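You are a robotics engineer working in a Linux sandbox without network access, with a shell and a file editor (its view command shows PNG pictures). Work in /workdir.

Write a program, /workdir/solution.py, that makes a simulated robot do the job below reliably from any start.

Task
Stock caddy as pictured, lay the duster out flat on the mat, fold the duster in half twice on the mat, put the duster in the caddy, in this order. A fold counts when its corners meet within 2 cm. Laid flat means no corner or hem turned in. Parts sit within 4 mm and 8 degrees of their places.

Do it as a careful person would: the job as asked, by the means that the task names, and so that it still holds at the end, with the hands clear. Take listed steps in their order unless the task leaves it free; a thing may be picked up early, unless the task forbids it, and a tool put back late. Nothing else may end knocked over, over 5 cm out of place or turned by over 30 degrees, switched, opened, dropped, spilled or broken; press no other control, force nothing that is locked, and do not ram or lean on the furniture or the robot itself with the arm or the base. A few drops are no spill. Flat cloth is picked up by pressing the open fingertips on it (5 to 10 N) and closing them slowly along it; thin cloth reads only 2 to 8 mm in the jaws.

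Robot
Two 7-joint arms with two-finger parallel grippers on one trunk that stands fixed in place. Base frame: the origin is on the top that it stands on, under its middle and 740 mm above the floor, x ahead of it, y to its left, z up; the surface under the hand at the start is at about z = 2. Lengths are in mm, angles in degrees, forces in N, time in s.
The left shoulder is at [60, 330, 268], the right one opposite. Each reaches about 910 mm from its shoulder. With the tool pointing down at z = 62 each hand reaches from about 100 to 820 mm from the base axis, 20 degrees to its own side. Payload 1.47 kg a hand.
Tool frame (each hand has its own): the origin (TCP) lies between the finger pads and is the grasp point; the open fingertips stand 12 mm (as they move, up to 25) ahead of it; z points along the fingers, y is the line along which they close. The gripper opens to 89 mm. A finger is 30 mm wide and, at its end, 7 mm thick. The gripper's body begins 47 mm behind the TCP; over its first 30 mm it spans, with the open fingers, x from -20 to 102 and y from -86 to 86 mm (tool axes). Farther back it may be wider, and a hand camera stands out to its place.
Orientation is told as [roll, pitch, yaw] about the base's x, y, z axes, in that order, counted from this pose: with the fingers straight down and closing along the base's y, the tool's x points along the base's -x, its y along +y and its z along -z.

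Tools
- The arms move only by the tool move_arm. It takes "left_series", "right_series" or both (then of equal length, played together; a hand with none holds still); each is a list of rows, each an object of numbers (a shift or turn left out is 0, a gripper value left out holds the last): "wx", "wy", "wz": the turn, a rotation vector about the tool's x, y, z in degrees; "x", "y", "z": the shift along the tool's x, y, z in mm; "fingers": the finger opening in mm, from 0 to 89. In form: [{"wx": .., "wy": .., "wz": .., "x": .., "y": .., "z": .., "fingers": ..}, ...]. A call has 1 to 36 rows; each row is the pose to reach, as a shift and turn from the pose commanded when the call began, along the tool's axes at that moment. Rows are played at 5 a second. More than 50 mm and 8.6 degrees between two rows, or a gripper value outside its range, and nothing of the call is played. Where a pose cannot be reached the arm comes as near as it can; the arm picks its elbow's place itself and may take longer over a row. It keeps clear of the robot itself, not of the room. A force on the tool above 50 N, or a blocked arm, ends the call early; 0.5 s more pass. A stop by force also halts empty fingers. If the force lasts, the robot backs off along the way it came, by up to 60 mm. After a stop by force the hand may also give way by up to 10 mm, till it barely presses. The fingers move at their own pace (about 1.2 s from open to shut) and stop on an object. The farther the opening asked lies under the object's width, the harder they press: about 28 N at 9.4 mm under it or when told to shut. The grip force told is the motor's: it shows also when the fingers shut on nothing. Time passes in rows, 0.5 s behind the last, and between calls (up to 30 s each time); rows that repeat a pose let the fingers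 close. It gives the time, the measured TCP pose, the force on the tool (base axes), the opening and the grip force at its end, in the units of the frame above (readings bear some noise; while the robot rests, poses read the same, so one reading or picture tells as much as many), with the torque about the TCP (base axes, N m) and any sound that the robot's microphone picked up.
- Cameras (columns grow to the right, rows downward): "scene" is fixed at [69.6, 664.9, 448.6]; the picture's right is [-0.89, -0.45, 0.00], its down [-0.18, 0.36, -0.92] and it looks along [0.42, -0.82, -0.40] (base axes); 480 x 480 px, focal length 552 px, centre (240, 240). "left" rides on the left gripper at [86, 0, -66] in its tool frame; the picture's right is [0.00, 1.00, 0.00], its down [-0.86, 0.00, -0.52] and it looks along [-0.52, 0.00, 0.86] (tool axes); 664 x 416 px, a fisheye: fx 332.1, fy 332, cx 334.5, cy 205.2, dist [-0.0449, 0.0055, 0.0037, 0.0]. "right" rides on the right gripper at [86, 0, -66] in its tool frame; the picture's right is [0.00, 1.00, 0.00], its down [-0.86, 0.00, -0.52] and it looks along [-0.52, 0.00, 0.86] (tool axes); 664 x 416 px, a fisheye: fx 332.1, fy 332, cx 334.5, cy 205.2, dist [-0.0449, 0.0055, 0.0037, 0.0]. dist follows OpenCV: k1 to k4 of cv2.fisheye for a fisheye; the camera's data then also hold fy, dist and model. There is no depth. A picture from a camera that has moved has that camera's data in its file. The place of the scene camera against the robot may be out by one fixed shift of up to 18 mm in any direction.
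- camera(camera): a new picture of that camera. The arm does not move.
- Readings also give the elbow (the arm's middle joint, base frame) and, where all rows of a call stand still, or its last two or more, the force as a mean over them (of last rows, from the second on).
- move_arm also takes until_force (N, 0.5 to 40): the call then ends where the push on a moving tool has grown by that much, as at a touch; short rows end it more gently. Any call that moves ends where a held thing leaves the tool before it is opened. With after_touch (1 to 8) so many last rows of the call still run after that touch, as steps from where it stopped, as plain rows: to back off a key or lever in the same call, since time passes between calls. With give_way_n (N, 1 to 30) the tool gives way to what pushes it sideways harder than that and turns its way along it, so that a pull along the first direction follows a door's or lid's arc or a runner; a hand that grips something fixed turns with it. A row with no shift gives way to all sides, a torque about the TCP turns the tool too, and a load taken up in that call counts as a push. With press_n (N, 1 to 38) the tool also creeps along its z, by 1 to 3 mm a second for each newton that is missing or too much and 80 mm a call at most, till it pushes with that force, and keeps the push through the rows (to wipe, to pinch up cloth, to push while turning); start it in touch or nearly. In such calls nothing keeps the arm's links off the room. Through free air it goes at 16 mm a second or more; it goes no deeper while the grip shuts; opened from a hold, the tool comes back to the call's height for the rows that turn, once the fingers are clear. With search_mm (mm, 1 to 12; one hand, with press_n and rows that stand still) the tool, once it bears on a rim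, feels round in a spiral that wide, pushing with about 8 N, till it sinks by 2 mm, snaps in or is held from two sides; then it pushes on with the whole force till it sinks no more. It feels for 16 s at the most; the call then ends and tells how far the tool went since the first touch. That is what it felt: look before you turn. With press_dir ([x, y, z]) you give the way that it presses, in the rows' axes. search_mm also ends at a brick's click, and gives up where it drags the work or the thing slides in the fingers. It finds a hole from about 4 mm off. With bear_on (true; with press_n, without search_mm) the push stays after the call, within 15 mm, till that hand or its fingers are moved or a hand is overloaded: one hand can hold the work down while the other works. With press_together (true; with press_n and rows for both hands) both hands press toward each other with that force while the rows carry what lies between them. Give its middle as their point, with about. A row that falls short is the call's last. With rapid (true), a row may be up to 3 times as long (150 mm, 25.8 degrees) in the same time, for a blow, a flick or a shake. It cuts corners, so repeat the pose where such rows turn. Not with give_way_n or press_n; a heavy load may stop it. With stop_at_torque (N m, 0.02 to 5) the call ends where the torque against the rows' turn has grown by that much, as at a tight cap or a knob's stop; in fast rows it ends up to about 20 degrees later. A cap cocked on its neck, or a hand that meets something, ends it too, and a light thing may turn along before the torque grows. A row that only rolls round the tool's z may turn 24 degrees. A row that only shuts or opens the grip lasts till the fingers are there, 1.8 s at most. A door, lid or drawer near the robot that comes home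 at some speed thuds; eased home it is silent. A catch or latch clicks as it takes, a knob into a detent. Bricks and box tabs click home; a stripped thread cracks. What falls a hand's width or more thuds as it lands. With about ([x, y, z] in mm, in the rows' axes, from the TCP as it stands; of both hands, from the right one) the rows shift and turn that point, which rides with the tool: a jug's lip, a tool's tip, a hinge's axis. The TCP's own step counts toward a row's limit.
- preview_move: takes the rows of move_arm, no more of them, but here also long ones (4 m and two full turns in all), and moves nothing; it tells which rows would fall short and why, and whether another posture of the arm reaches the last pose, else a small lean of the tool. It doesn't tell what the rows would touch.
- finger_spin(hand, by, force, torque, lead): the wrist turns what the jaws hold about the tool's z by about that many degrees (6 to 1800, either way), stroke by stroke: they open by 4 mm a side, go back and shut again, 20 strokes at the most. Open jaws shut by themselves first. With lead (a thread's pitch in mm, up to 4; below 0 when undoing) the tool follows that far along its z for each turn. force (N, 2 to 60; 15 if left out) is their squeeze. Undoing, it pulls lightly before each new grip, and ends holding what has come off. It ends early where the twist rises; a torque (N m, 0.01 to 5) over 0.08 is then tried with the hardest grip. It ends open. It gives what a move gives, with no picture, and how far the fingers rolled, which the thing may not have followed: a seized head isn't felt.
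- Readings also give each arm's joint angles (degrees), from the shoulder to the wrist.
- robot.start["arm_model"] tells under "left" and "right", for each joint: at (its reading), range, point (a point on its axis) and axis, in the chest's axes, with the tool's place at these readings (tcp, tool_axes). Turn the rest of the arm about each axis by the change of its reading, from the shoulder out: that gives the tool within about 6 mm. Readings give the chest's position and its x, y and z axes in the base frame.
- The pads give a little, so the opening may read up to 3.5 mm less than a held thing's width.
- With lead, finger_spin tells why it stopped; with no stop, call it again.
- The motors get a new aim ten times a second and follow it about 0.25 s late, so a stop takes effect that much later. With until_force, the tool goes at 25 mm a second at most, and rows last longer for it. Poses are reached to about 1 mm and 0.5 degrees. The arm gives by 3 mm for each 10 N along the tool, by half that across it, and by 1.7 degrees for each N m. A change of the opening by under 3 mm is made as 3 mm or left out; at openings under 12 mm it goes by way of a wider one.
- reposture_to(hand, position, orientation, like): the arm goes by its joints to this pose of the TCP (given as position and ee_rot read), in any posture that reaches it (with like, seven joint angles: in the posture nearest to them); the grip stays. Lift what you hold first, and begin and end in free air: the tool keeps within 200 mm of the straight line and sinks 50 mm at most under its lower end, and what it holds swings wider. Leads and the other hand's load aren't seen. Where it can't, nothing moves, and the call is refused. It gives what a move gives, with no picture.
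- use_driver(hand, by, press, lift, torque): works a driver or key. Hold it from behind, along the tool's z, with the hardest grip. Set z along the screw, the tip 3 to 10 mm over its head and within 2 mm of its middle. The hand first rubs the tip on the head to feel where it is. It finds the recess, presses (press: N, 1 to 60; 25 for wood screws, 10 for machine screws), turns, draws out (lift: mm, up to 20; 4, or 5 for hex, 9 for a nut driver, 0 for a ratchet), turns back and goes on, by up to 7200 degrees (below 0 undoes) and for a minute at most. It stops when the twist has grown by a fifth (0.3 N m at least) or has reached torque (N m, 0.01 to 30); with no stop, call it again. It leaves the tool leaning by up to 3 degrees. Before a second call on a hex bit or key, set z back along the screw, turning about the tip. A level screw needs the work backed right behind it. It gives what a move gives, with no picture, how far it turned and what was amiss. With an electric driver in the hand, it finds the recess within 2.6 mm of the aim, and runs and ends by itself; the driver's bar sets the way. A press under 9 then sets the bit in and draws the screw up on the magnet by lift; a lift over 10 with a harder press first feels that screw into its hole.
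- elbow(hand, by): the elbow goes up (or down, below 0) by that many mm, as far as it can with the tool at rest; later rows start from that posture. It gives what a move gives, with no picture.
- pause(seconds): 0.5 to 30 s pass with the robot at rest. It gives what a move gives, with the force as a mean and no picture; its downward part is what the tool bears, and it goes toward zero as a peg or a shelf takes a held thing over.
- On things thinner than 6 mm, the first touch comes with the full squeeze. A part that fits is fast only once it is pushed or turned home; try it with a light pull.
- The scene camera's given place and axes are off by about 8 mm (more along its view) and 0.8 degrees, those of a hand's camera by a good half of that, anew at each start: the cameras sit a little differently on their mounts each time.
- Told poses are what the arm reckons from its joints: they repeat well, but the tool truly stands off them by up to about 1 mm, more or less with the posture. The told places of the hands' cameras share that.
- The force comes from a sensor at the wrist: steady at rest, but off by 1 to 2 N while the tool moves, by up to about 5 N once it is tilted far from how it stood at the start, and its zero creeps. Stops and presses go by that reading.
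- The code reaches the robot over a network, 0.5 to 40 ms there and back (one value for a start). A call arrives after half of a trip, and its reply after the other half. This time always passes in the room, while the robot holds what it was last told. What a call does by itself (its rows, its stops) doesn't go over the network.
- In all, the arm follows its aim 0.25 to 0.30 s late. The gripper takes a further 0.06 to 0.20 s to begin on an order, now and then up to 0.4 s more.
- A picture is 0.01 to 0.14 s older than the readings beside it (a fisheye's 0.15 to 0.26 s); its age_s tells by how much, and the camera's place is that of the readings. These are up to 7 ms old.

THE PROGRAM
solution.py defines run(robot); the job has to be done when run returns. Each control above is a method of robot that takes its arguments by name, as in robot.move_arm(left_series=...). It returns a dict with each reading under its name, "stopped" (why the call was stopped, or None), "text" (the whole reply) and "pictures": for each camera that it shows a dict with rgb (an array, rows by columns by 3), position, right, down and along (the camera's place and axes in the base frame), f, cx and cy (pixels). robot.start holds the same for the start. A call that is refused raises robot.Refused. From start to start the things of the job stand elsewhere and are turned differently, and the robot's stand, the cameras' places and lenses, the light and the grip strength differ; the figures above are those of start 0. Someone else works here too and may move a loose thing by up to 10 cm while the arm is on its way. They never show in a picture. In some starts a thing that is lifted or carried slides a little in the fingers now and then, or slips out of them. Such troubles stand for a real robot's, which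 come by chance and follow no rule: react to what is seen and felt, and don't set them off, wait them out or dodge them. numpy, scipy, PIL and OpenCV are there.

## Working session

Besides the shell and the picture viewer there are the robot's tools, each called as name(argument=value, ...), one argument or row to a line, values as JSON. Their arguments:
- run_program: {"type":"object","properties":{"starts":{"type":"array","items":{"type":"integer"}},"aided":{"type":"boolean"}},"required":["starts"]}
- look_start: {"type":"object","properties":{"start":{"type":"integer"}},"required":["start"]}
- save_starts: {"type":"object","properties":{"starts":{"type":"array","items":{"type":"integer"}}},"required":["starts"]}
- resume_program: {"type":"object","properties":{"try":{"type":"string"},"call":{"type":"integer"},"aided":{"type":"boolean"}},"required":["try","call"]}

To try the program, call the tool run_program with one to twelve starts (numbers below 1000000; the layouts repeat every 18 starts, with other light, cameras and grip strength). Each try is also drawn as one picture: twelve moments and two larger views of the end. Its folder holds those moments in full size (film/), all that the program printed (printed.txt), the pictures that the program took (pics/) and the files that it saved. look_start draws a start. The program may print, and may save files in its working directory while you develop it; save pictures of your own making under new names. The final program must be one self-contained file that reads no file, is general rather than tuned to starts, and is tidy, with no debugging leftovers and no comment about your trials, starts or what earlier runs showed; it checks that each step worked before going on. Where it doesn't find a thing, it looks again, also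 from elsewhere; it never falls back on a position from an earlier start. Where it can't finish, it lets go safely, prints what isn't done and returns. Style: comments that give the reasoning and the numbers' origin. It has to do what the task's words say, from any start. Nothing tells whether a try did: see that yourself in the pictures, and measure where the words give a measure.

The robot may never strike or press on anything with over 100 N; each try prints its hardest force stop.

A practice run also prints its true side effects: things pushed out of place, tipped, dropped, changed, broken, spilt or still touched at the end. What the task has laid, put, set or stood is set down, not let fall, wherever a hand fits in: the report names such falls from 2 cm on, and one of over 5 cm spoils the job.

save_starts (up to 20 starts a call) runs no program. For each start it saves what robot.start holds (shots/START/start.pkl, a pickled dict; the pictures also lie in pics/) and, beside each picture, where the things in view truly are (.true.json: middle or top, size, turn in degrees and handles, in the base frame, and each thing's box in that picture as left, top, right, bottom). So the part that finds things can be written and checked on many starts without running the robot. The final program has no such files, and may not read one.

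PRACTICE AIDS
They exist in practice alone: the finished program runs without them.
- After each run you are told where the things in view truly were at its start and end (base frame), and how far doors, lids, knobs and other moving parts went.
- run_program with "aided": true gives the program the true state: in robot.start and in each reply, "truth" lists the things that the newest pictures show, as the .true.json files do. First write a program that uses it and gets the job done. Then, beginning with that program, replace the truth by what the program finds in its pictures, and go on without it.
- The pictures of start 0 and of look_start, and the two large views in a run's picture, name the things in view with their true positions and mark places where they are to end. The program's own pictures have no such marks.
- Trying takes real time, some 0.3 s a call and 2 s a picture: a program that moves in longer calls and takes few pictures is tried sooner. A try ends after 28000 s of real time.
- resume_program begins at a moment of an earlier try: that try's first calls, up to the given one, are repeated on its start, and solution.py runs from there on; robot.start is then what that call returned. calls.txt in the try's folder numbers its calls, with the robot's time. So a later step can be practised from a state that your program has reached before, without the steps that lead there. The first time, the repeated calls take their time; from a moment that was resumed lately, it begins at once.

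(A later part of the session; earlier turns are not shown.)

View /workdir/v/a.png

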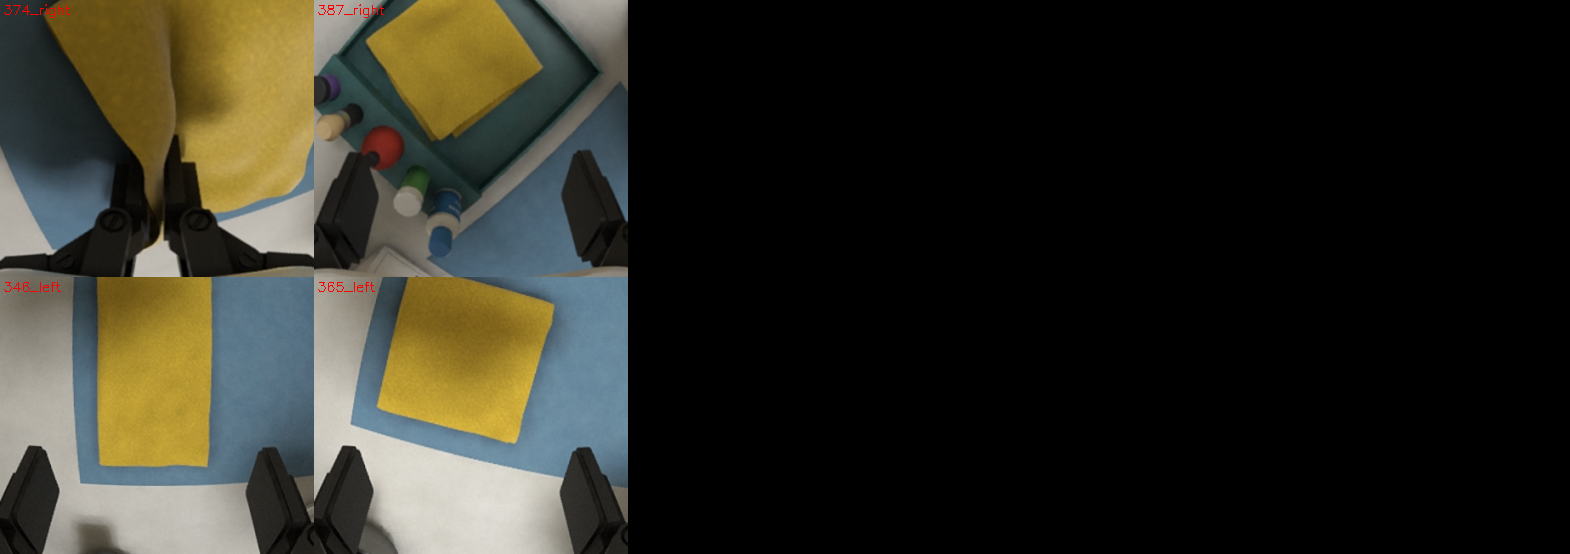

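```bash
cd /workdir; wc -l dev/p[0-9]_*.py dev/q[0-9]_*.py dev/dbg.py; cat dev/q1_*.py
```

```text
    65 dev/p0_head.py
   248 dev/p1_motion.py
   159 dev/p2_view.py
   147 dev/p3_fix.py
   173 dev/p4_items.py
   169 dev/p5_bench.py
   356 dev/p6_stock.py
   129 dev/p7_sheet.py
   247 dev/p8_hands.py
   244 dev/p9_lay.py
   165 dev/q0_flat.py
   239 dev/q1_fold.py
    61 dev/dbg.py
  2402 total
# ---------------------------------------------------------------------------------------------
# Folding the duster and putting it away
# ---------------------------------------------------------------------------------------------

HALF = SIDE / 2
PACK_Z = 8.0        # the height of the folded duster's outline
FOUR_LAYERS = 3.8   # its thickness, as the jaws read it
LET_GO = 22.0       # fingers that open no wider than this don't push the layers about
FINGER_END = 7.0
# The first fold's crease is the spine. To take it, the inner fingertip pins all layers, and the outer one sweeps in.
# Near its ends the first fold's pinch leaves one strip standing, and the second fold takes no more than that.
END_PINCH, END_PIN, END_INSET = 38.0, 29.0, 20.0
# The two spines of the finished pack are gathered up together, by a little more than two strips.
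PACK_PINCH, PACK_PIN = 47.0, 40.0
PACK_ASIDE = 22.0   # held so much nearer to its corners than to its fold, the pack hangs with the corners together
# The second fold's arc: (angle round the spine's middle, height, lean outward, share of the lean backward).
SWING = ((12, 35, 5, 0), (35, 60, 10, 0.67), (55, 60, 10, 1), (72, 55, 10, 1), (90, 50, 10, 1), (110, 48, 10, 1),
         (130, 48, 10, 1), (145, 48, 10, 1))
# Its end: (distance inside the spine, height). Any lower, the fingertips would drag the half that stays.
LANDING = ((31, 45), (19, 28), (9, 14))


def pinned(pin, yaw, spine, opening, drop):
    """The pose that has the inner fingertip on a point, and the outer one `drop` lower, toward `spine`."""
    pose = Pose(pin, yaw, lean_toward(-spine, min(np.degrees(np.arcsin(drop / (opening + FINGER_END))), 13.0)))
    outward = pose.axes[:, 1] * np.sign(pose.axes[:2, 1] @ spine)
    return pose.moved(opening / 2 * outward - tip_reach(opening) * pose.axes[:, 2])


class Folder(Flattener):
    """Folds the duster and lays it in the caddy's tray."""

    def __init__(self, bench):
        super().__init__(bench)
        self.longer_end = None  # after the first fold: toward the end at which the lower layer sticks out
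        self.corner_end = None  # after the second: toward the end at which the corners lie

    def fold_plans(self, sheet):
        """Ways to lift the line between the near half and the far one, and lay it down as the pack's far edge."""
        mat = self.bench.mat
        ends = (sheet.quad[[0, 1]] + sheet.quad[[3, 2]]) / 2
        line, forward, hang = ends[1] - ends[0], bearing(mat.angle), HALF - STRIP

        def stations(inset, twists, place, drag, lean):
            pair = Pair(ends.mean(0), heading(line), np.linalg.norm(line) - 2 * inset, 0, twists)
            laid = pair._replace(middle=mat.world(place), heading=wrap(mat.angle + 90, pair.heading))
            # The hands go forward faster than down, which sweeps the hems back and draws the layers straight.
            path = (hang + drag + 10, hang + 27), (hang + drag, hang + 8), (drag / 3 + 18, 24), (8, 12), (0, 9)
            # They end upright, which leaves their pleats standing for the second fold.
            return [pair.touching(), pair.at(hang + 20), *(
                laid.at(MAT_Z + z, -to_go * forward, lean_toward(-forward, lean * (to_go > 0))) for to_go, z in path)]

        for inset, twists, place, drag, lean in product((18, 30, 42), twist_choices(), product(
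                (110, 125), (6, 24)), (60, 40, 20), (TRAIL_LEAN, 10)):
            plan = partial(stations, inset, twists, place, drag, lean)
            yield lean / 20 + drag / 60 - inset / 24 - sum(place) / 50, plan, plan

    def fold_once(self, sheet):
        """Lifted along its middle line, the duster hangs corner to corner; so it is laid down again."""
        plan = self.best(self.fold_plans(sheet), WIDE_PINCH)
        if not plan:
            raise Trouble("there is no room to fold the duster")
        stations = plan()
        # The cloth is never quite square. Its far half ends up below, shifted toward the longer diagonal's end.
        self.longer_end = np.array([0.0, np.sign(dist(*sheet.quad[[1, 3]]) - dist(*sheet.quad[[0, 2]]) + 1e-6)])
        log('FOLD',plan.args,self.longer_end,[{h[0]:(p.position.astype(int).tolist(),int(p.yaw)) for h,p in st.items()} for st in (stations[0],stations[-1])])  #DBG
        self.pinch(stations[0], WIDE_PINCH)
        if not all(1.4 < self.arms.opening(hand) < 3.6 for hand in HANDS):  # one clean pleat reads 2 to 3 mm
            self.release(HANDS, WIDE_PINCH)
            raise Trouble("the middle line could not be pinched up")
        self.carry(stations[1:3], step=18.0)
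        self.arms.call("pause", seconds=2.0)
        pw(self.arms,'hung')  #DBG
        self.carry(stations[3:], step=15.0)
        self.arms.set_fingers(HANDS, LET_GO)
        self.rise(HANDS)
        self.tail = -bearing(self.bench.mat.angle)
        return self.look(middle_of(stations[-1]) + 55 * self.tail, 330.0, PACK_Z)

    def spine_of(self, sheet):
        """The direction in which the spine faces, and its middle."""
        spine = bearing(wrap(sheet.box.angle, heading(-self.tail), 90.0))
        centre = sheet.box.world((0, 0))
        return spine, centre + ((sheet.outline - centre) @ spine).max() * spine

    def let_go(self):
        self.arms.set_fingers(["right"], LET_GO)
        self.rise(["right"])
        pw(self.arms,'let go')  #DBG

    def swing_plans(self, sheet):
        """Ways to lead one end of the spine round its middle to the other end.

        The hand passes over the pack's open side, low enough for the half that stays to lie still, and turns
        half round, so that the half it leads rolls over. Only the spine holds both layers, hence this way.
        """
        spine, middle = self.spine_of(sheet)
        radius = np.hypot(HALF - END_INSET, END_PIN - 9)

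        def stations(end, side, trail):
            along = end * leftward(spine)
            # With this lean the inner finger bears the push and the outer one reaches below the spine's top.
            grip = touching(middle + (HALF - END_INSET) * along + (END_PINCH / 2 - END_PIN) * spine,
                            heading(spine) + 90 * side, lean_toward(-spine, 2.0))
            poses = [grip := self.arms.unwound("right", grip)]
            for angle, z, outward_lean, share in SWING:
                ray = bearing(heading(along) + end * angle)
                poses.append(tips_at(middle + np.sqrt(radius ** 2 - z ** 2) * ray, z,
                                     grip.yaw + end * np.interp(angle, (10, 160), (0, 180)),
                                     lean_toward(ray, outward_lean) + lean_toward(-end * leftward(ray), share * trail)))
            for inside, z in LANDING:
                poses.append(tips_at(middle - np.sqrt((radius + 3) ** 2 - z ** 2) * along - inside * spine, z,
                                     grip.yaw + end * 180, lean_toward(-spine, TRAIL_LEAN)))
            return [{"right": pose} for pose in poses]

        # The lower layer goes round the outside of the new fold, which uses up what it has to spare at its end.
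        for end, side, trail in product((1, -1), (1, -1), (15, 5)):
            plan = partial(stations, end, side, trail)
            yield 2 * end * leftward(spine) @ self.longer_end + trail / 20, plan, plan

    def take_end(self, grip, spine):
        self.approach(grip, END_PINCH, ())
        inner = -np.sign(grip["right"].axes[:2, 1] @ spine)
        openings = [END_PINCH, END_PINCH, *np.linspace(END_PINCH, 13, 9), 13]
        self.arms.press({"right": finger_rows(END_PINCH, openings, inner)}, PIN_FORCE)
        self.shut(grip)
        if not self.holds("right", FIRM_PLEAT):
            self.let_go()
            raise Trouble("the fingers missed the spine")

    def fold_again(self, sheet):
        plan = self.best(self.swing_plans(sheet), END_PINCH)
        if not plan:
            raise Trouble("there is no room to fold the duster again")
        stations, (spine, middle) = plan(), self.spine_of(sheet)
        log('SWING',plan.args,[{h[0]:(p.position.astype(int).tolist(),int(p.yaw)) for h,p in st.items()} for st in (stations[0],stations[-1])])  #DBG
        self.take_end(stations[0], spine)
        self.carry(stations[1:-3], step=14.0)
        self.carry(stations[-3:], step=6.0)
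        self.let_go()
        self.corner_end = unit((middle_of(stations[-1]) - middle) @ leftward(spine) * leftward(spine))
        return self.look(middle + HALF / 2 * (self.corner_end - spine), 260.0, PACK_Z)

    def stow_plans(self, sheet):
        """Ways to take the pack by its spine and draw it down into the tray, along the tray's length."""
        spine, middle = self.spine_of(sheet)
        aside = PACK_ASIDE * np.sign(self.corner_end @ leftward(spine))
        point = middle + aside * leftward(spine)
        edge = ((sheet.outline - point) @ spine)[np.abs((sheet.outline - point) @ leftward(spine)) < 15].max()
        pin = at_height(point + (edge - PACK_PIN) * spine, MAT_Z + FOUR_LAYERS)
        tray, hang = self.bench.caddy.world(TRAY_MIDDLE), HALF - PACK_PIN

        def stations(side, way, lean, x, spare):
            grip = self.arms.unwound("right", pinned(pin, heading(spine) + 90 * side, spine, PACK_PINCH, FOUR_LAYERS))
            forward = bearing(self.bench.caddy.angle + 90 * way)
            yaw = grip.yaw + wrap(heading(forward) - heading(spine))
            # The spine ends near the tray's wall, which leaves the most way to draw the layers straight.
            end = tray + (x, 0) + aside * leftward(forward) + (TRAY_SIZE[1] / 2 - spare - PACK_PIN) * forward
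            lift = grip.moved(at_height(-60 * spine, hang + 20))
            path = ((hang + 40, hang + 45), (hang + 28, hang + 3), (48, 24), (24, 12), (0, 10))
            # On the way it hangs above the tallest item.
            return [{"right": pose} for pose in (grip, lift, lift.at_z(270.0), tips_at(tray, 245.0, yaw), *(
                tips_at(end - to_go * forward, CADDY_FLOOR + z, yaw, lean_toward(-forward, lean)) for to_go, z in path))]

        for side, way, lean, x, spare in product((1, -1), (1, -1), (15, 8, 0), (0, -14, 14), (14, 26, 38)):
            plan = partial(stations, side, way, lean, x, spare)
            yield lean / 10 - abs(x) / 40 - spare / 30, plan, plan

    def take_pack(self, grip, spine):
        """The hand leans more as it closes: were the outer fingertip to rise, it would ride over the lower spine."""
        arms = self.arms
        self.level(self.approach(grip, PACK_PINCH, ()), PACK_PINCH)
        now = arms.aim["right"]
        outward = now.axes[:, 1] * np.sign(now.axes[:2, 1] @ spine)
        pin = now.position - PACK_PINCH / 2 * outward + tip_reach(PACK_PINCH) * now.axes[:, 2]
        drop = np.clip(-outward[2] * (PACK_PINCH + FINGER_END), FOUR_LAYERS - 0.3, FOUR_LAYERS + 0.4) - 0.3
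        openings = [PACK_PINCH, PACK_PINCH, *np.arange(PACK_PINCH, 11, -3), 6, 0, 0, 0]
        rows = [arms.rows("right", [pinned(pin - 0.01 * k * UP, now.yaw, spine, opening, drop)], opening)[0]
                for k, opening in enumerate(openings)]
        arms.press({"right": rows}, PINCH_FORCE)
        show(arms,'right','gathered T %s'%arms.torque('right')); arms.robot.camera(camera='right')  #DBG
        arms.follow({"right": [arms.aim["right"].moved(UP * z) for z in (2, 4, 6)]}, fingers=0)
        pw(arms,'spine drop %.1f'%(-outward[2] * (PACK_PINCH + FINGER_END)))  #DBG
        if not self.holds("right", FOUR_LAYERS - 0.5):
            self.let_go()
            raise Trouble("the fingers missed one of the pack's spines")

    def stow(self, sheet):
        """Take the folded duster by its spine and lay it in the caddy's tray; gives the sight of it there."""
        arms = self.arms
        self.bench.park("left")
        self.bench.relocate_caddy()
        plan = self.best(self.stow_plans(sheet), LET_GO)
        if not plan:
            raise Trouble("there is no room to lay the duster in the caddy")
        stations = plan()
        log('STOW',plan.args,[{h[0]:(p.position.astype(int).tolist(),int(p.yaw),p.lean.round()) for h,p in st.items()} for st in (stations[0],stations[3],stations[-1])])  #DBG
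        self.take_pack(stations[0], self.spine_of(sheet)[0])
        self.carry(stations[1:3], step=18.0)
        pw(arms,'lifted')  #DBG
        self.carry(stations[3:5], step=22.0)
        arms.call("pause", seconds=2.0)
        pw(arms,'hung')  #DBG
        self.carry(stations[5:7], step=15.0)
        pw(arms,'low')  #DBG
        self.carry(stations[7:], step=10.0)
        self.let_go()
        arms.go("right", arms.aim["right"].at_z(190.0))
        return self.look(self.bench.caddy.world(TRAY_MIDDLE), 300.0, PACK_Z + 2)

    def is_pack(self, sheet, folds):
        """Whether the duster shows folded so often. Corners 20 mm apart make the pack at least 10 mm too wide."""
        spare = np.sort(sheet.size) - (HALF, SIDE / folds)
        log('  PACK',folds,spare.round(),round(sheet.share*SIDE**2/np.prod(sheet.size),3),sheet.blunt.round(),spread(self.arms))  #DBG
        return -20 < spare.min() and spare.max() < 14 and sheet.share * SIDE ** 2 > 0.88 * np.prod(sheet.size)

    def in_tray(self, sheet):
        return (np.abs(self.bench.caddy.local(sheet.outline) - TRAY_MIDDLE) < TRAY_SIZE / 2 + 2).all()

    def put_away(self, middle):
        """Lay the duster flat, fold it twice and stow it. What isn't a neat pack on the way is opened again."""
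        folds, sheet = 0, None
        for _ in range(9):
            if folds == 0:
                sheet = self.lay_flat(middle, folded=sheet is not None and sheet.share < 0.7)
            try:
                sheet = (self.fold_once, self.fold_again, self.stow)[folds](sheet)
                if folds == 2 and self.is_pack(sheet, 2) and self.in_tray(sheet):
                    return
                folds = min(folds + 1, 2)
            except Trouble as why:
                print(f"Trying again: {why}")
                log('TROUBLE',why)  #DBG
                self.set_down()
                sheet = self.look(sheet.middle, z=PACK_Z)
            if not (folds and self.is_pack(sheet, folds) and self.on_mat(sheet.outline)):
                log('REDO')  #DBG
                folds, middle, self.tail = 0, sheet.middle, None
        raise Trouble("the duster would not stay folded")
```

```bash
cd /workdir; cat dev/q0_*.py; cat dev/dbg.py dev/d2.py dev/x7.py dev/mk.sh dev/xs.sh
```

```text
# ---------------------------------------------------------------------------------------------
# Laying the duster flat on the mat
# ---------------------------------------------------------------------------------------------

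class Flattener(Opener):
    """Takes the last ridges out of the open duster and draws it onto the mat."""

    def place(self):
        """Where its middle is to lie: near the mat's, but with its corner clear of the right arm's column."""
        corner = self.bench.mat.world((-SIDE / 2, -SIDE / 2))
        return self.bench.mat.world(np.full(2, np.clip(110 - self.arms.radius("right", corner), 6, 24)))

    def on_mat(self, points):
        return (np.abs(self.bench.mat.local(points)) < MAT_SIZE / 2 - 3).all()

    def stretch_plans(self, sheet, hem):
        """Ways to press on both corners of a hem and draw them out and apart, till they face the other two."""
        corners = np.roll(sheet.quad, -hem, axis=0)
        # A corner may have no more than its flap free, so the fingertips stand at its very edge.
        points = [sheet.inside(corner + 14 * unit(far - corner), 7.0) for corner, far in (corners[:2], corners[1::-1])]
        along = unit(corners[2] - corners[3])
        forward = -leftward(along)

        def stations(way, twists, hem_middle, lean):
            line = way * (points[1] - points[0])
            start = Pair(np.mean(points, axis=0), heading(line), np.linalg.norm(line), 0, twists)
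            angle = wrap(heading(way * along), start.heading)
            # The fingers end 10 mm farther apart than the hem lets them, slipping on it, so that it is taut.
            end = Pair(hem_middle - 7 * forward, angle, SIDE - 28 + 10, 0,
                       {h: twist + start.heading - angle for h, twist in twists.items()})
            return [pair.touching(lean_toward(forward, lean)) for pair in (start, end)]

        for way, twists, drag, lean in product((1, -1), twist_choices(), (30, 20, 10, 3), (0, 15)):
            hem_middle = corners[2:].mean(0) + (SIDE + drag) * forward
            if drag < 5 or not self.on_mat(sheet.outline) or self.on_mat(hem_middle + 4 * forward):
                plan = partial(stations, way, twists, hem_middle, lean)
                yield drag / 10 - lean / 20, plan, plan

    def stretch(self, sheet, hem):
        """Gives where the duster then lies, or None if the hands have no room for it."""
        plan = self.best(self.stretch_plans(sheet, hem), 0.0)
        log('STRETCH',hem,plan and [{h[0]:p.position[:2].astype(int).tolist() for h,p in st.items()} for st in plan()])  #DBG
        if not plan:
            return None
        self.slide(*plan())
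        return middle_of(plan()[1]) - SIDE / 2 * bearing(90 * hem)

    def draw_plans(self, sheet):
        """Ways to draw the open duster toward its place. Drawn from straight ahead of its middle, it doesn't turn."""
        def room(shift):
            return self.bench.room(at_height(sheet.outline[::20] + shift, 0.0))

        whole = self.place() - sheet.box[:2]
        least = min(room(0), room(whole), 3) - 3
        toward_arm = self.arms.base["right"] - self.place()
        for shift in whole * list(product((1, 0.6, 0), (1, 0.6, 0.3, 0))):
            # The way along x counts double: there is more room for it before the duster is beside an arm.
            gain = np.abs(shift) @ (2, 1) / (np.abs(whole) @ (2, 1))
            if gain < 0.15 or min(room(share * shift) for share in np.linspace(0, 1, 9)) < least:
                continue
            ahead = shift / np.abs(Frame(0, 0, sheet.box.angle).local(shift)).max()
            for lead, hand, yaw, lean in product((120, 95, 70), HANDS, range(0, 360, 60), (0, 20)):
                start = touching(sheet.middle + lead * ahead, yaw, lean_toward(toward_arm, lean))
                start = self.arms.unwound(hand, start)
                stations = [{hand: start}, {hand: start.moved(at_height(shift, 0.0))}]
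                merit = 2 * gain + lead / 30 - lean / 60 - abs(start.yaw - self.arms.aim[hand].yaw) / 600
                yield merit, stations.copy, stations

    def draw(self, sheet):
        """Gives where the duster then lies, or None if it can't be drawn onto the mat as it is.

        Its right hem has to be on the mat already. The mat's edge turns out what is tucked under behind that.
        """
        leading = self.bench.mat.local(sheet.quad[[0, 3]])[:, 1].max()
        if self.on_mat(sheet.outline) or leading > MAT_SIZE[1] / 2 - 8:
            return None
        stations = self.best(self.draw_plans(sheet), 0.0)
        log('DRAW',stations and [{h[0]:p.position[:2].astype(int).tolist() for h,p in st.items()} for st in stations])  #DBG
        if not stations:
            return None
        self.slide(*stations)
        return sheet.middle + middle_of(stations[1]) - middle_of(stations[0])

    def iron_plans(self, sheet, k):
        """Ways to stand the shut fingertips on a corner's diagonal, just inside a flap of three strips."""
        outward = bearing(sheet.box.angle - 45 + 90 * k)
        tip = next((corner.point for corner in sheet.corners if dist(corner.point, sheet.quad[k]) < 40),
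                   sheet.box.world(np.sign(sheet.box.local(sheet.quad[k])) * sheet.size / 2))
        for hand, side, inset in product(HANDS, (1, -1), (68, 80)):
            # With this lean the inner finger bears the push and the outer one skims the cloth.
            start = touching(tip - inset * outward, heading(outward) - 90 * side, lean_toward(outward, 2.0))
            start = self.arms.unwound(hand, start)
            end = start.moved(at_height(OPEN / 2 * outward, tip_reach(OPEN) - tip_reach(0)))
            merit = -inset / 12 - abs(start.yaw - self.arms.aim[hand].yaw) / 300
            yield merit, [{hand: end}, {hand: start}].copy, (hand, start, side)

    def iron(self, sheet, corners):
        """Hold the cloth down with one finger and sweep the other out over each corner, which turns out a flap
        that lies on top. Gives where the duster lies, or None if the hands have room at none of them."""
        plans = [plan for k in corners if (plan := self.best(self.iron_plans(sheet, k), OPEN))]
        if corners: log('IRON',''.join(map(str,corners)),[(h[0],p.position[:2].astype(int).tolist(),int(p.yaw)) for h,p,_ in plans] or None)  #DBG
        for hand, start, side in plans:
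            self.approach({hand: start}, 0.0, ())
            self.arms.press({hand: finger_rows(0.0, [0, 0, *np.linspace(12, OPEN, 14), OPEN], -side)}, PIN_FORCE)
            show(self.arms,hand,'  ironed')  #DBG
            self.rise([hand])
        return sheet.middle if plans else None

    def remedies(self, sheet, head):
        """What may help the duster as it shows, best first: (name, how often it is worth trying, step).

        Stretching takes out ridges, which cost up to a quarter of its area, but nothing that is turned in.
        """
        if head is not None and sheet.share > 0.75:
            yield "head", 1, partial(self.stretch, sheet, head)
        turned_in = [k for k in range(4) if (sheet.blunt[k] > 20 or not sheet.sharp[k]) and sheet.blunt[k] < 65]
        if sheet.share > 0.8:
            yield "iron", 1, partial(self.iron, sheet, turned_in)
        if sheet.share > 0.88:
            yield "draw", 3, partial(self.draw, sheet)
        if sheet.share > 0.85 and self.on_mat(sheet.middle):
            # Where a whole strip is turned in, the rectangle is short instead of the corner blunt.
            lack = sheet.blunt + np.maximum(SIDE - sheet.size, 0).sum()
            doubtful = partial(self.iron, sheet, [k for k in range(4) if k in turned_in or lack[k] > 22])
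            if turned_in:
                yield "iron", 2, doubtful
            if all(sheet.sharp):
                # A hem is drawn taut itself, and less firmly the two that it pulls along.
                short = np.maximum(SIDE - 8 - sheet.hems, 0)
                hems = sorted(range(4), key=lambda k: -short[k] - 0.7 * (short[k - 1] + short[k - 3]))
                for hem in hems:
                    yield hem, 1, partial(self.stretch, sheet, hem)
                yield "iron", 3, doubtful
                yield "shortest", 1, partial(self.stretch, sheet, hems[0])

    def smooth(self, sheet):
        """Work on the duster that was just laid for as long as that may help; gives the last sight of it."""
        tried = Counter()
        head = None if self.tail is None else round(heading(-self.tail) / 90) % 4
        while not (sheet.is_flat() and self.on_mat(sheet.outline)):
            for name, most, step in self.remedies(sheet, head):
                if tried[name] < most and (middle := step()) is not None:
                    tried[name] += 1
                    break
            else:
                break
            sheet = self.look(middle)
        return sheet

    def lay_flat(self, middle, folded):
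        """Work on the duster till it shows flat on the mat; gives that sight of it."""
        for _ in range(14):
            try:
                sheet = self.smooth(self.look(middle))
                if sheet.is_flat() and self.on_mat(sheet.outline):
                    return sheet
                middle = sheet.middle
                middle, folded = self.unfold(sheet) if folded else self.open_further(sheet), False
            except Trouble as why:
                print(f"Trying again: {why}")
                log('TROUBLE',why)  #DBG
                self.set_down()
        raise Trouble("the duster would not lie flat on the mat")


import json, time, pickle
T0=time.time()
def log(*a):
    with open('log.txt','a') as f: print('[%4.0f]'%(time.time()-T0),*a,file=f)
def truth(arms,n):
    r=None
    for t in arms.reading.get('truth',[]):
        if t['name']==n: r=t
    return r
def show(arms,h,tag=''):
    L=arms.reading; log(tag,'t=%.1f'%L['t'],h,L[h+'_position'],L[h+'_ee_rot'],'F',L[h+'_force'],'open',L[h+'_opening'],L[h+'_finger_force'],'q',[int(v) for v in L[h+'_joint angles']],arms.stopped or '')
def dus(arms,tag=''):
    d=truth(arms,'duster')
    if d: log(tag,'t=%.0f'%arms.reading['t'],'own',[[int(v) for v in c] for c in d['own_corners']],'open',d['lies_open'],'top',d['top_z'],{k:v for k,v in d.items() if k not in('name','own_corners','corners','lies_open','top_z','box','centre')} or '')
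np.set_printoptions(precision=2,suppress=True,linewidth=250,legacy='1.25')
def resumed(robot,start):
    if 'arm_model' not in robot.start:
        robot.start['arm_model']={'left':{'point':[[60,330,0]]},'right':{'point':[[60,-330,0]]}}
    b=Bench(robot); m,mat,caddy=STATES[start]
    for h in HANDS: b.mounts[h][:]=m[h]
    b.leaflet=(-240,212); b.mat=Frame(*mat); b.caddy=Frame(*caddy)
    return b
def own(arms): return np.array(truth(arms,'duster')['own_corners'])
def pw(a,tag):
    d=truth(a,'duster')
    if not d: return log(tag,'t %.0f'%a.reading['t'],'open',a.opening('left'),a.opening('right'))
    o=own(a); log(tag,'t %.0f'%a.reading['t'],str(o.astype(int).tolist()).replace(' ',''),'AB %.0f DC %.0f AD %.0f BC %.0f AC %.0f BD %.0f'%tuple(dist(o[i],o[j]) for i,j in ((0,3),(1,2),(0,1),(3,2),(0,2),(3,1))),'top %d'%d['top_z'],d['lies_open'],'open',a.opening('left'),a.opening('right'))
def logitem(arms,item,s):
    t=truth(arms,item.name)
    if s.score>0.3 and t:
        e=(s.foot+s.axis*item.height/2-t['centre'])[:2]
        if s.score<0.5 or s.axis[2]<.5 or np.abs(e).max()>2.5: log('  see',item.name,'%.2f'%s.score,e.round(1),'LYING' if s.axis[2]<.5 else '')
    elif s.score>0.3: log('  see',item.name,'%.2f'%s.score,s.foot.round(),'LYING' if s.axis[2]<.5 else '')
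def run(robot):
    import traceback; log("clock",time.strftime("%H:%M:%S"))
    try: drive(robot)
    except Exception: log('CRASH',traceback.format_exc()[-900:])
def near(a,p):
    if not truth(a,'duster'): return ''
    d=np.linalg.norm(own(a)[:,:2]-p[:2],axis=1); return ' '.join('%s%d'%('ADCB'[k],d[k]) for k in np.argsort(d) if d[k]<60)
CAP=3900
class TimeUp(BaseException): pass
def run(robot):
    import traceback; log("clock",time.strftime("%H:%M:%S"))
    try: drive(robot)
    except TimeUp: log('TIMEUP')
    except Exception: log('CRASH',traceback.format_exc()[-900:])
def variant(a,n): return int(abs(sum(a.robot.start['left_position'])+sum(a.robot.start['right_position']))*10+.5)%n
def rehearse(f,sheet):
    a=f.arms; spine=bearing(wrap(sheet.box.angle,heading(-f.tail),90.))
    plan,side=f.best(f.stow_plans(sheet,spine),SPINE_PINCH) or (None,0)
    if not plan: return sheet
    grip=plan()[0]['right']; end=sheet.middle+(HALF/2-2*STRIP)*spine
    st=[{'right':p} for p in (grip,plan()[1]['right'],*(tips_at(end-g*spine,MAT_Z+z,grip.yaw,lean_toward(-spine,15*(g>0))) for g,z in lay_path(2*STRIP)))]
    if f.leeway(st)<0: log('no rehearsal'); return sheet
    log('REHEARSE',side); f.take_spine(st[0],side); f.carry(st[1:3],step=18.); a.call('pause',seconds=2.5); pw(a,'hung')
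    f.carry(st[3:],step=15.); pw(a,'down'); f.leave_spine(side)
    s=f.look(sheet.middle,330.,PACK_Z); f.is_pack(s,2); f.bench.park('left'); return s
def spread(a):
    if not truth(a,'duster'): return ''
    o=own(a); return 'SPREAD %.0f xy %.0f'%(max(dist(p,q) for p in o for q in o),max(dist(p[:2],q[:2]) for p in o for q in o))
def drive(robot):
    b=Bench(robot); a=b.arms
    views=b.survey(); log('t',b.arms.reading['t'],b.mat,b.caddy,b.leaflet)
    pickle.dump((b.mounts,tuple(b.mat),tuple(b.caddy)),open('state.pkl','wb'))
    mid=find_duster(views[0])
    Stocker(b,views).stock()
    b.relocate_leaflet(); log('STOCKED',a.reading['t'],b.leaflet); f=Folder(b)
    f.put_away(np.array(mid,float)); log('DONE',a.reading['t'])
    for h in HANDS: b.park(h)
def drive(robot):
    b=resumed(robot,11); b.leaflet=(-240,196); f=Folder(b); a=b.arms
    v=b.look('left'); s=Sheet(v,find_duster(v),PACK_Z); pw(a,'start')
    f.tail=np.array([0.,-1]); f.longer_end=np.array([1.,0]); b.relocate_caddy=lambda:0
    s=f.fold_again(s); f.is_pack(s,2)
    s=f.stow(s); f.is_pack(s,2); log(f.in_tray(s))
#!/bin/sh
# development build: all parts, the logging helpers and a driver
cd /workdir; python3 dev/states.py > /tmp/states.py; cat dev/p[0-9]_*.py dev/q[0-9]_*.py dev/dbg.py /tmp/states.py "$@" > solution.py 2>/dev/null; python3 -m py_compile solution.py && date
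#!/bin/sh
# show the latest experiment
cd /workdir; r=$(ls -d runs/*_start* | sort | tail -1); echo $r; grep -av "squared" $r/log.txt | sed -E 's/^\[ *[0-9]+\] //' | cut -c1-170
python3 - $r <<'PY'
import sys,glob,cv2,numpy as np,os
r=sys.argv[1]; rows=[]
for cam,c in (('right',(90,416,150,520)),("left",(70,396,150,520))):
    ps=sorted(glob.glob(r+'/pics/*_%s.png'%cam),key=lambda p:int(os.path.basename(p).split('_')[0]))[-int(os.environ.get('M',5)):]
    ims=[]
    for p in ps:
        im=cv2.imread(p)[c[0]:c[1],c[2]:c[3]]; im=cv2.resize(im,None,fx=.85,fy=.85,interpolation=cv2.INTER_AREA); cv2.putText(im,os.path.basename(p)[:-4],(3,14),0,.45,(0,0,255),1); ims.append(im)
    if ims:
        ims+=[ims[0]*0]*(-len(ims)%5); rows+=[np.hstack(ims[i:i+5]) for i in range(0,len(ims),5)]
cv2.imwrite('v/a.png',np.vstack(rows))
PY
```

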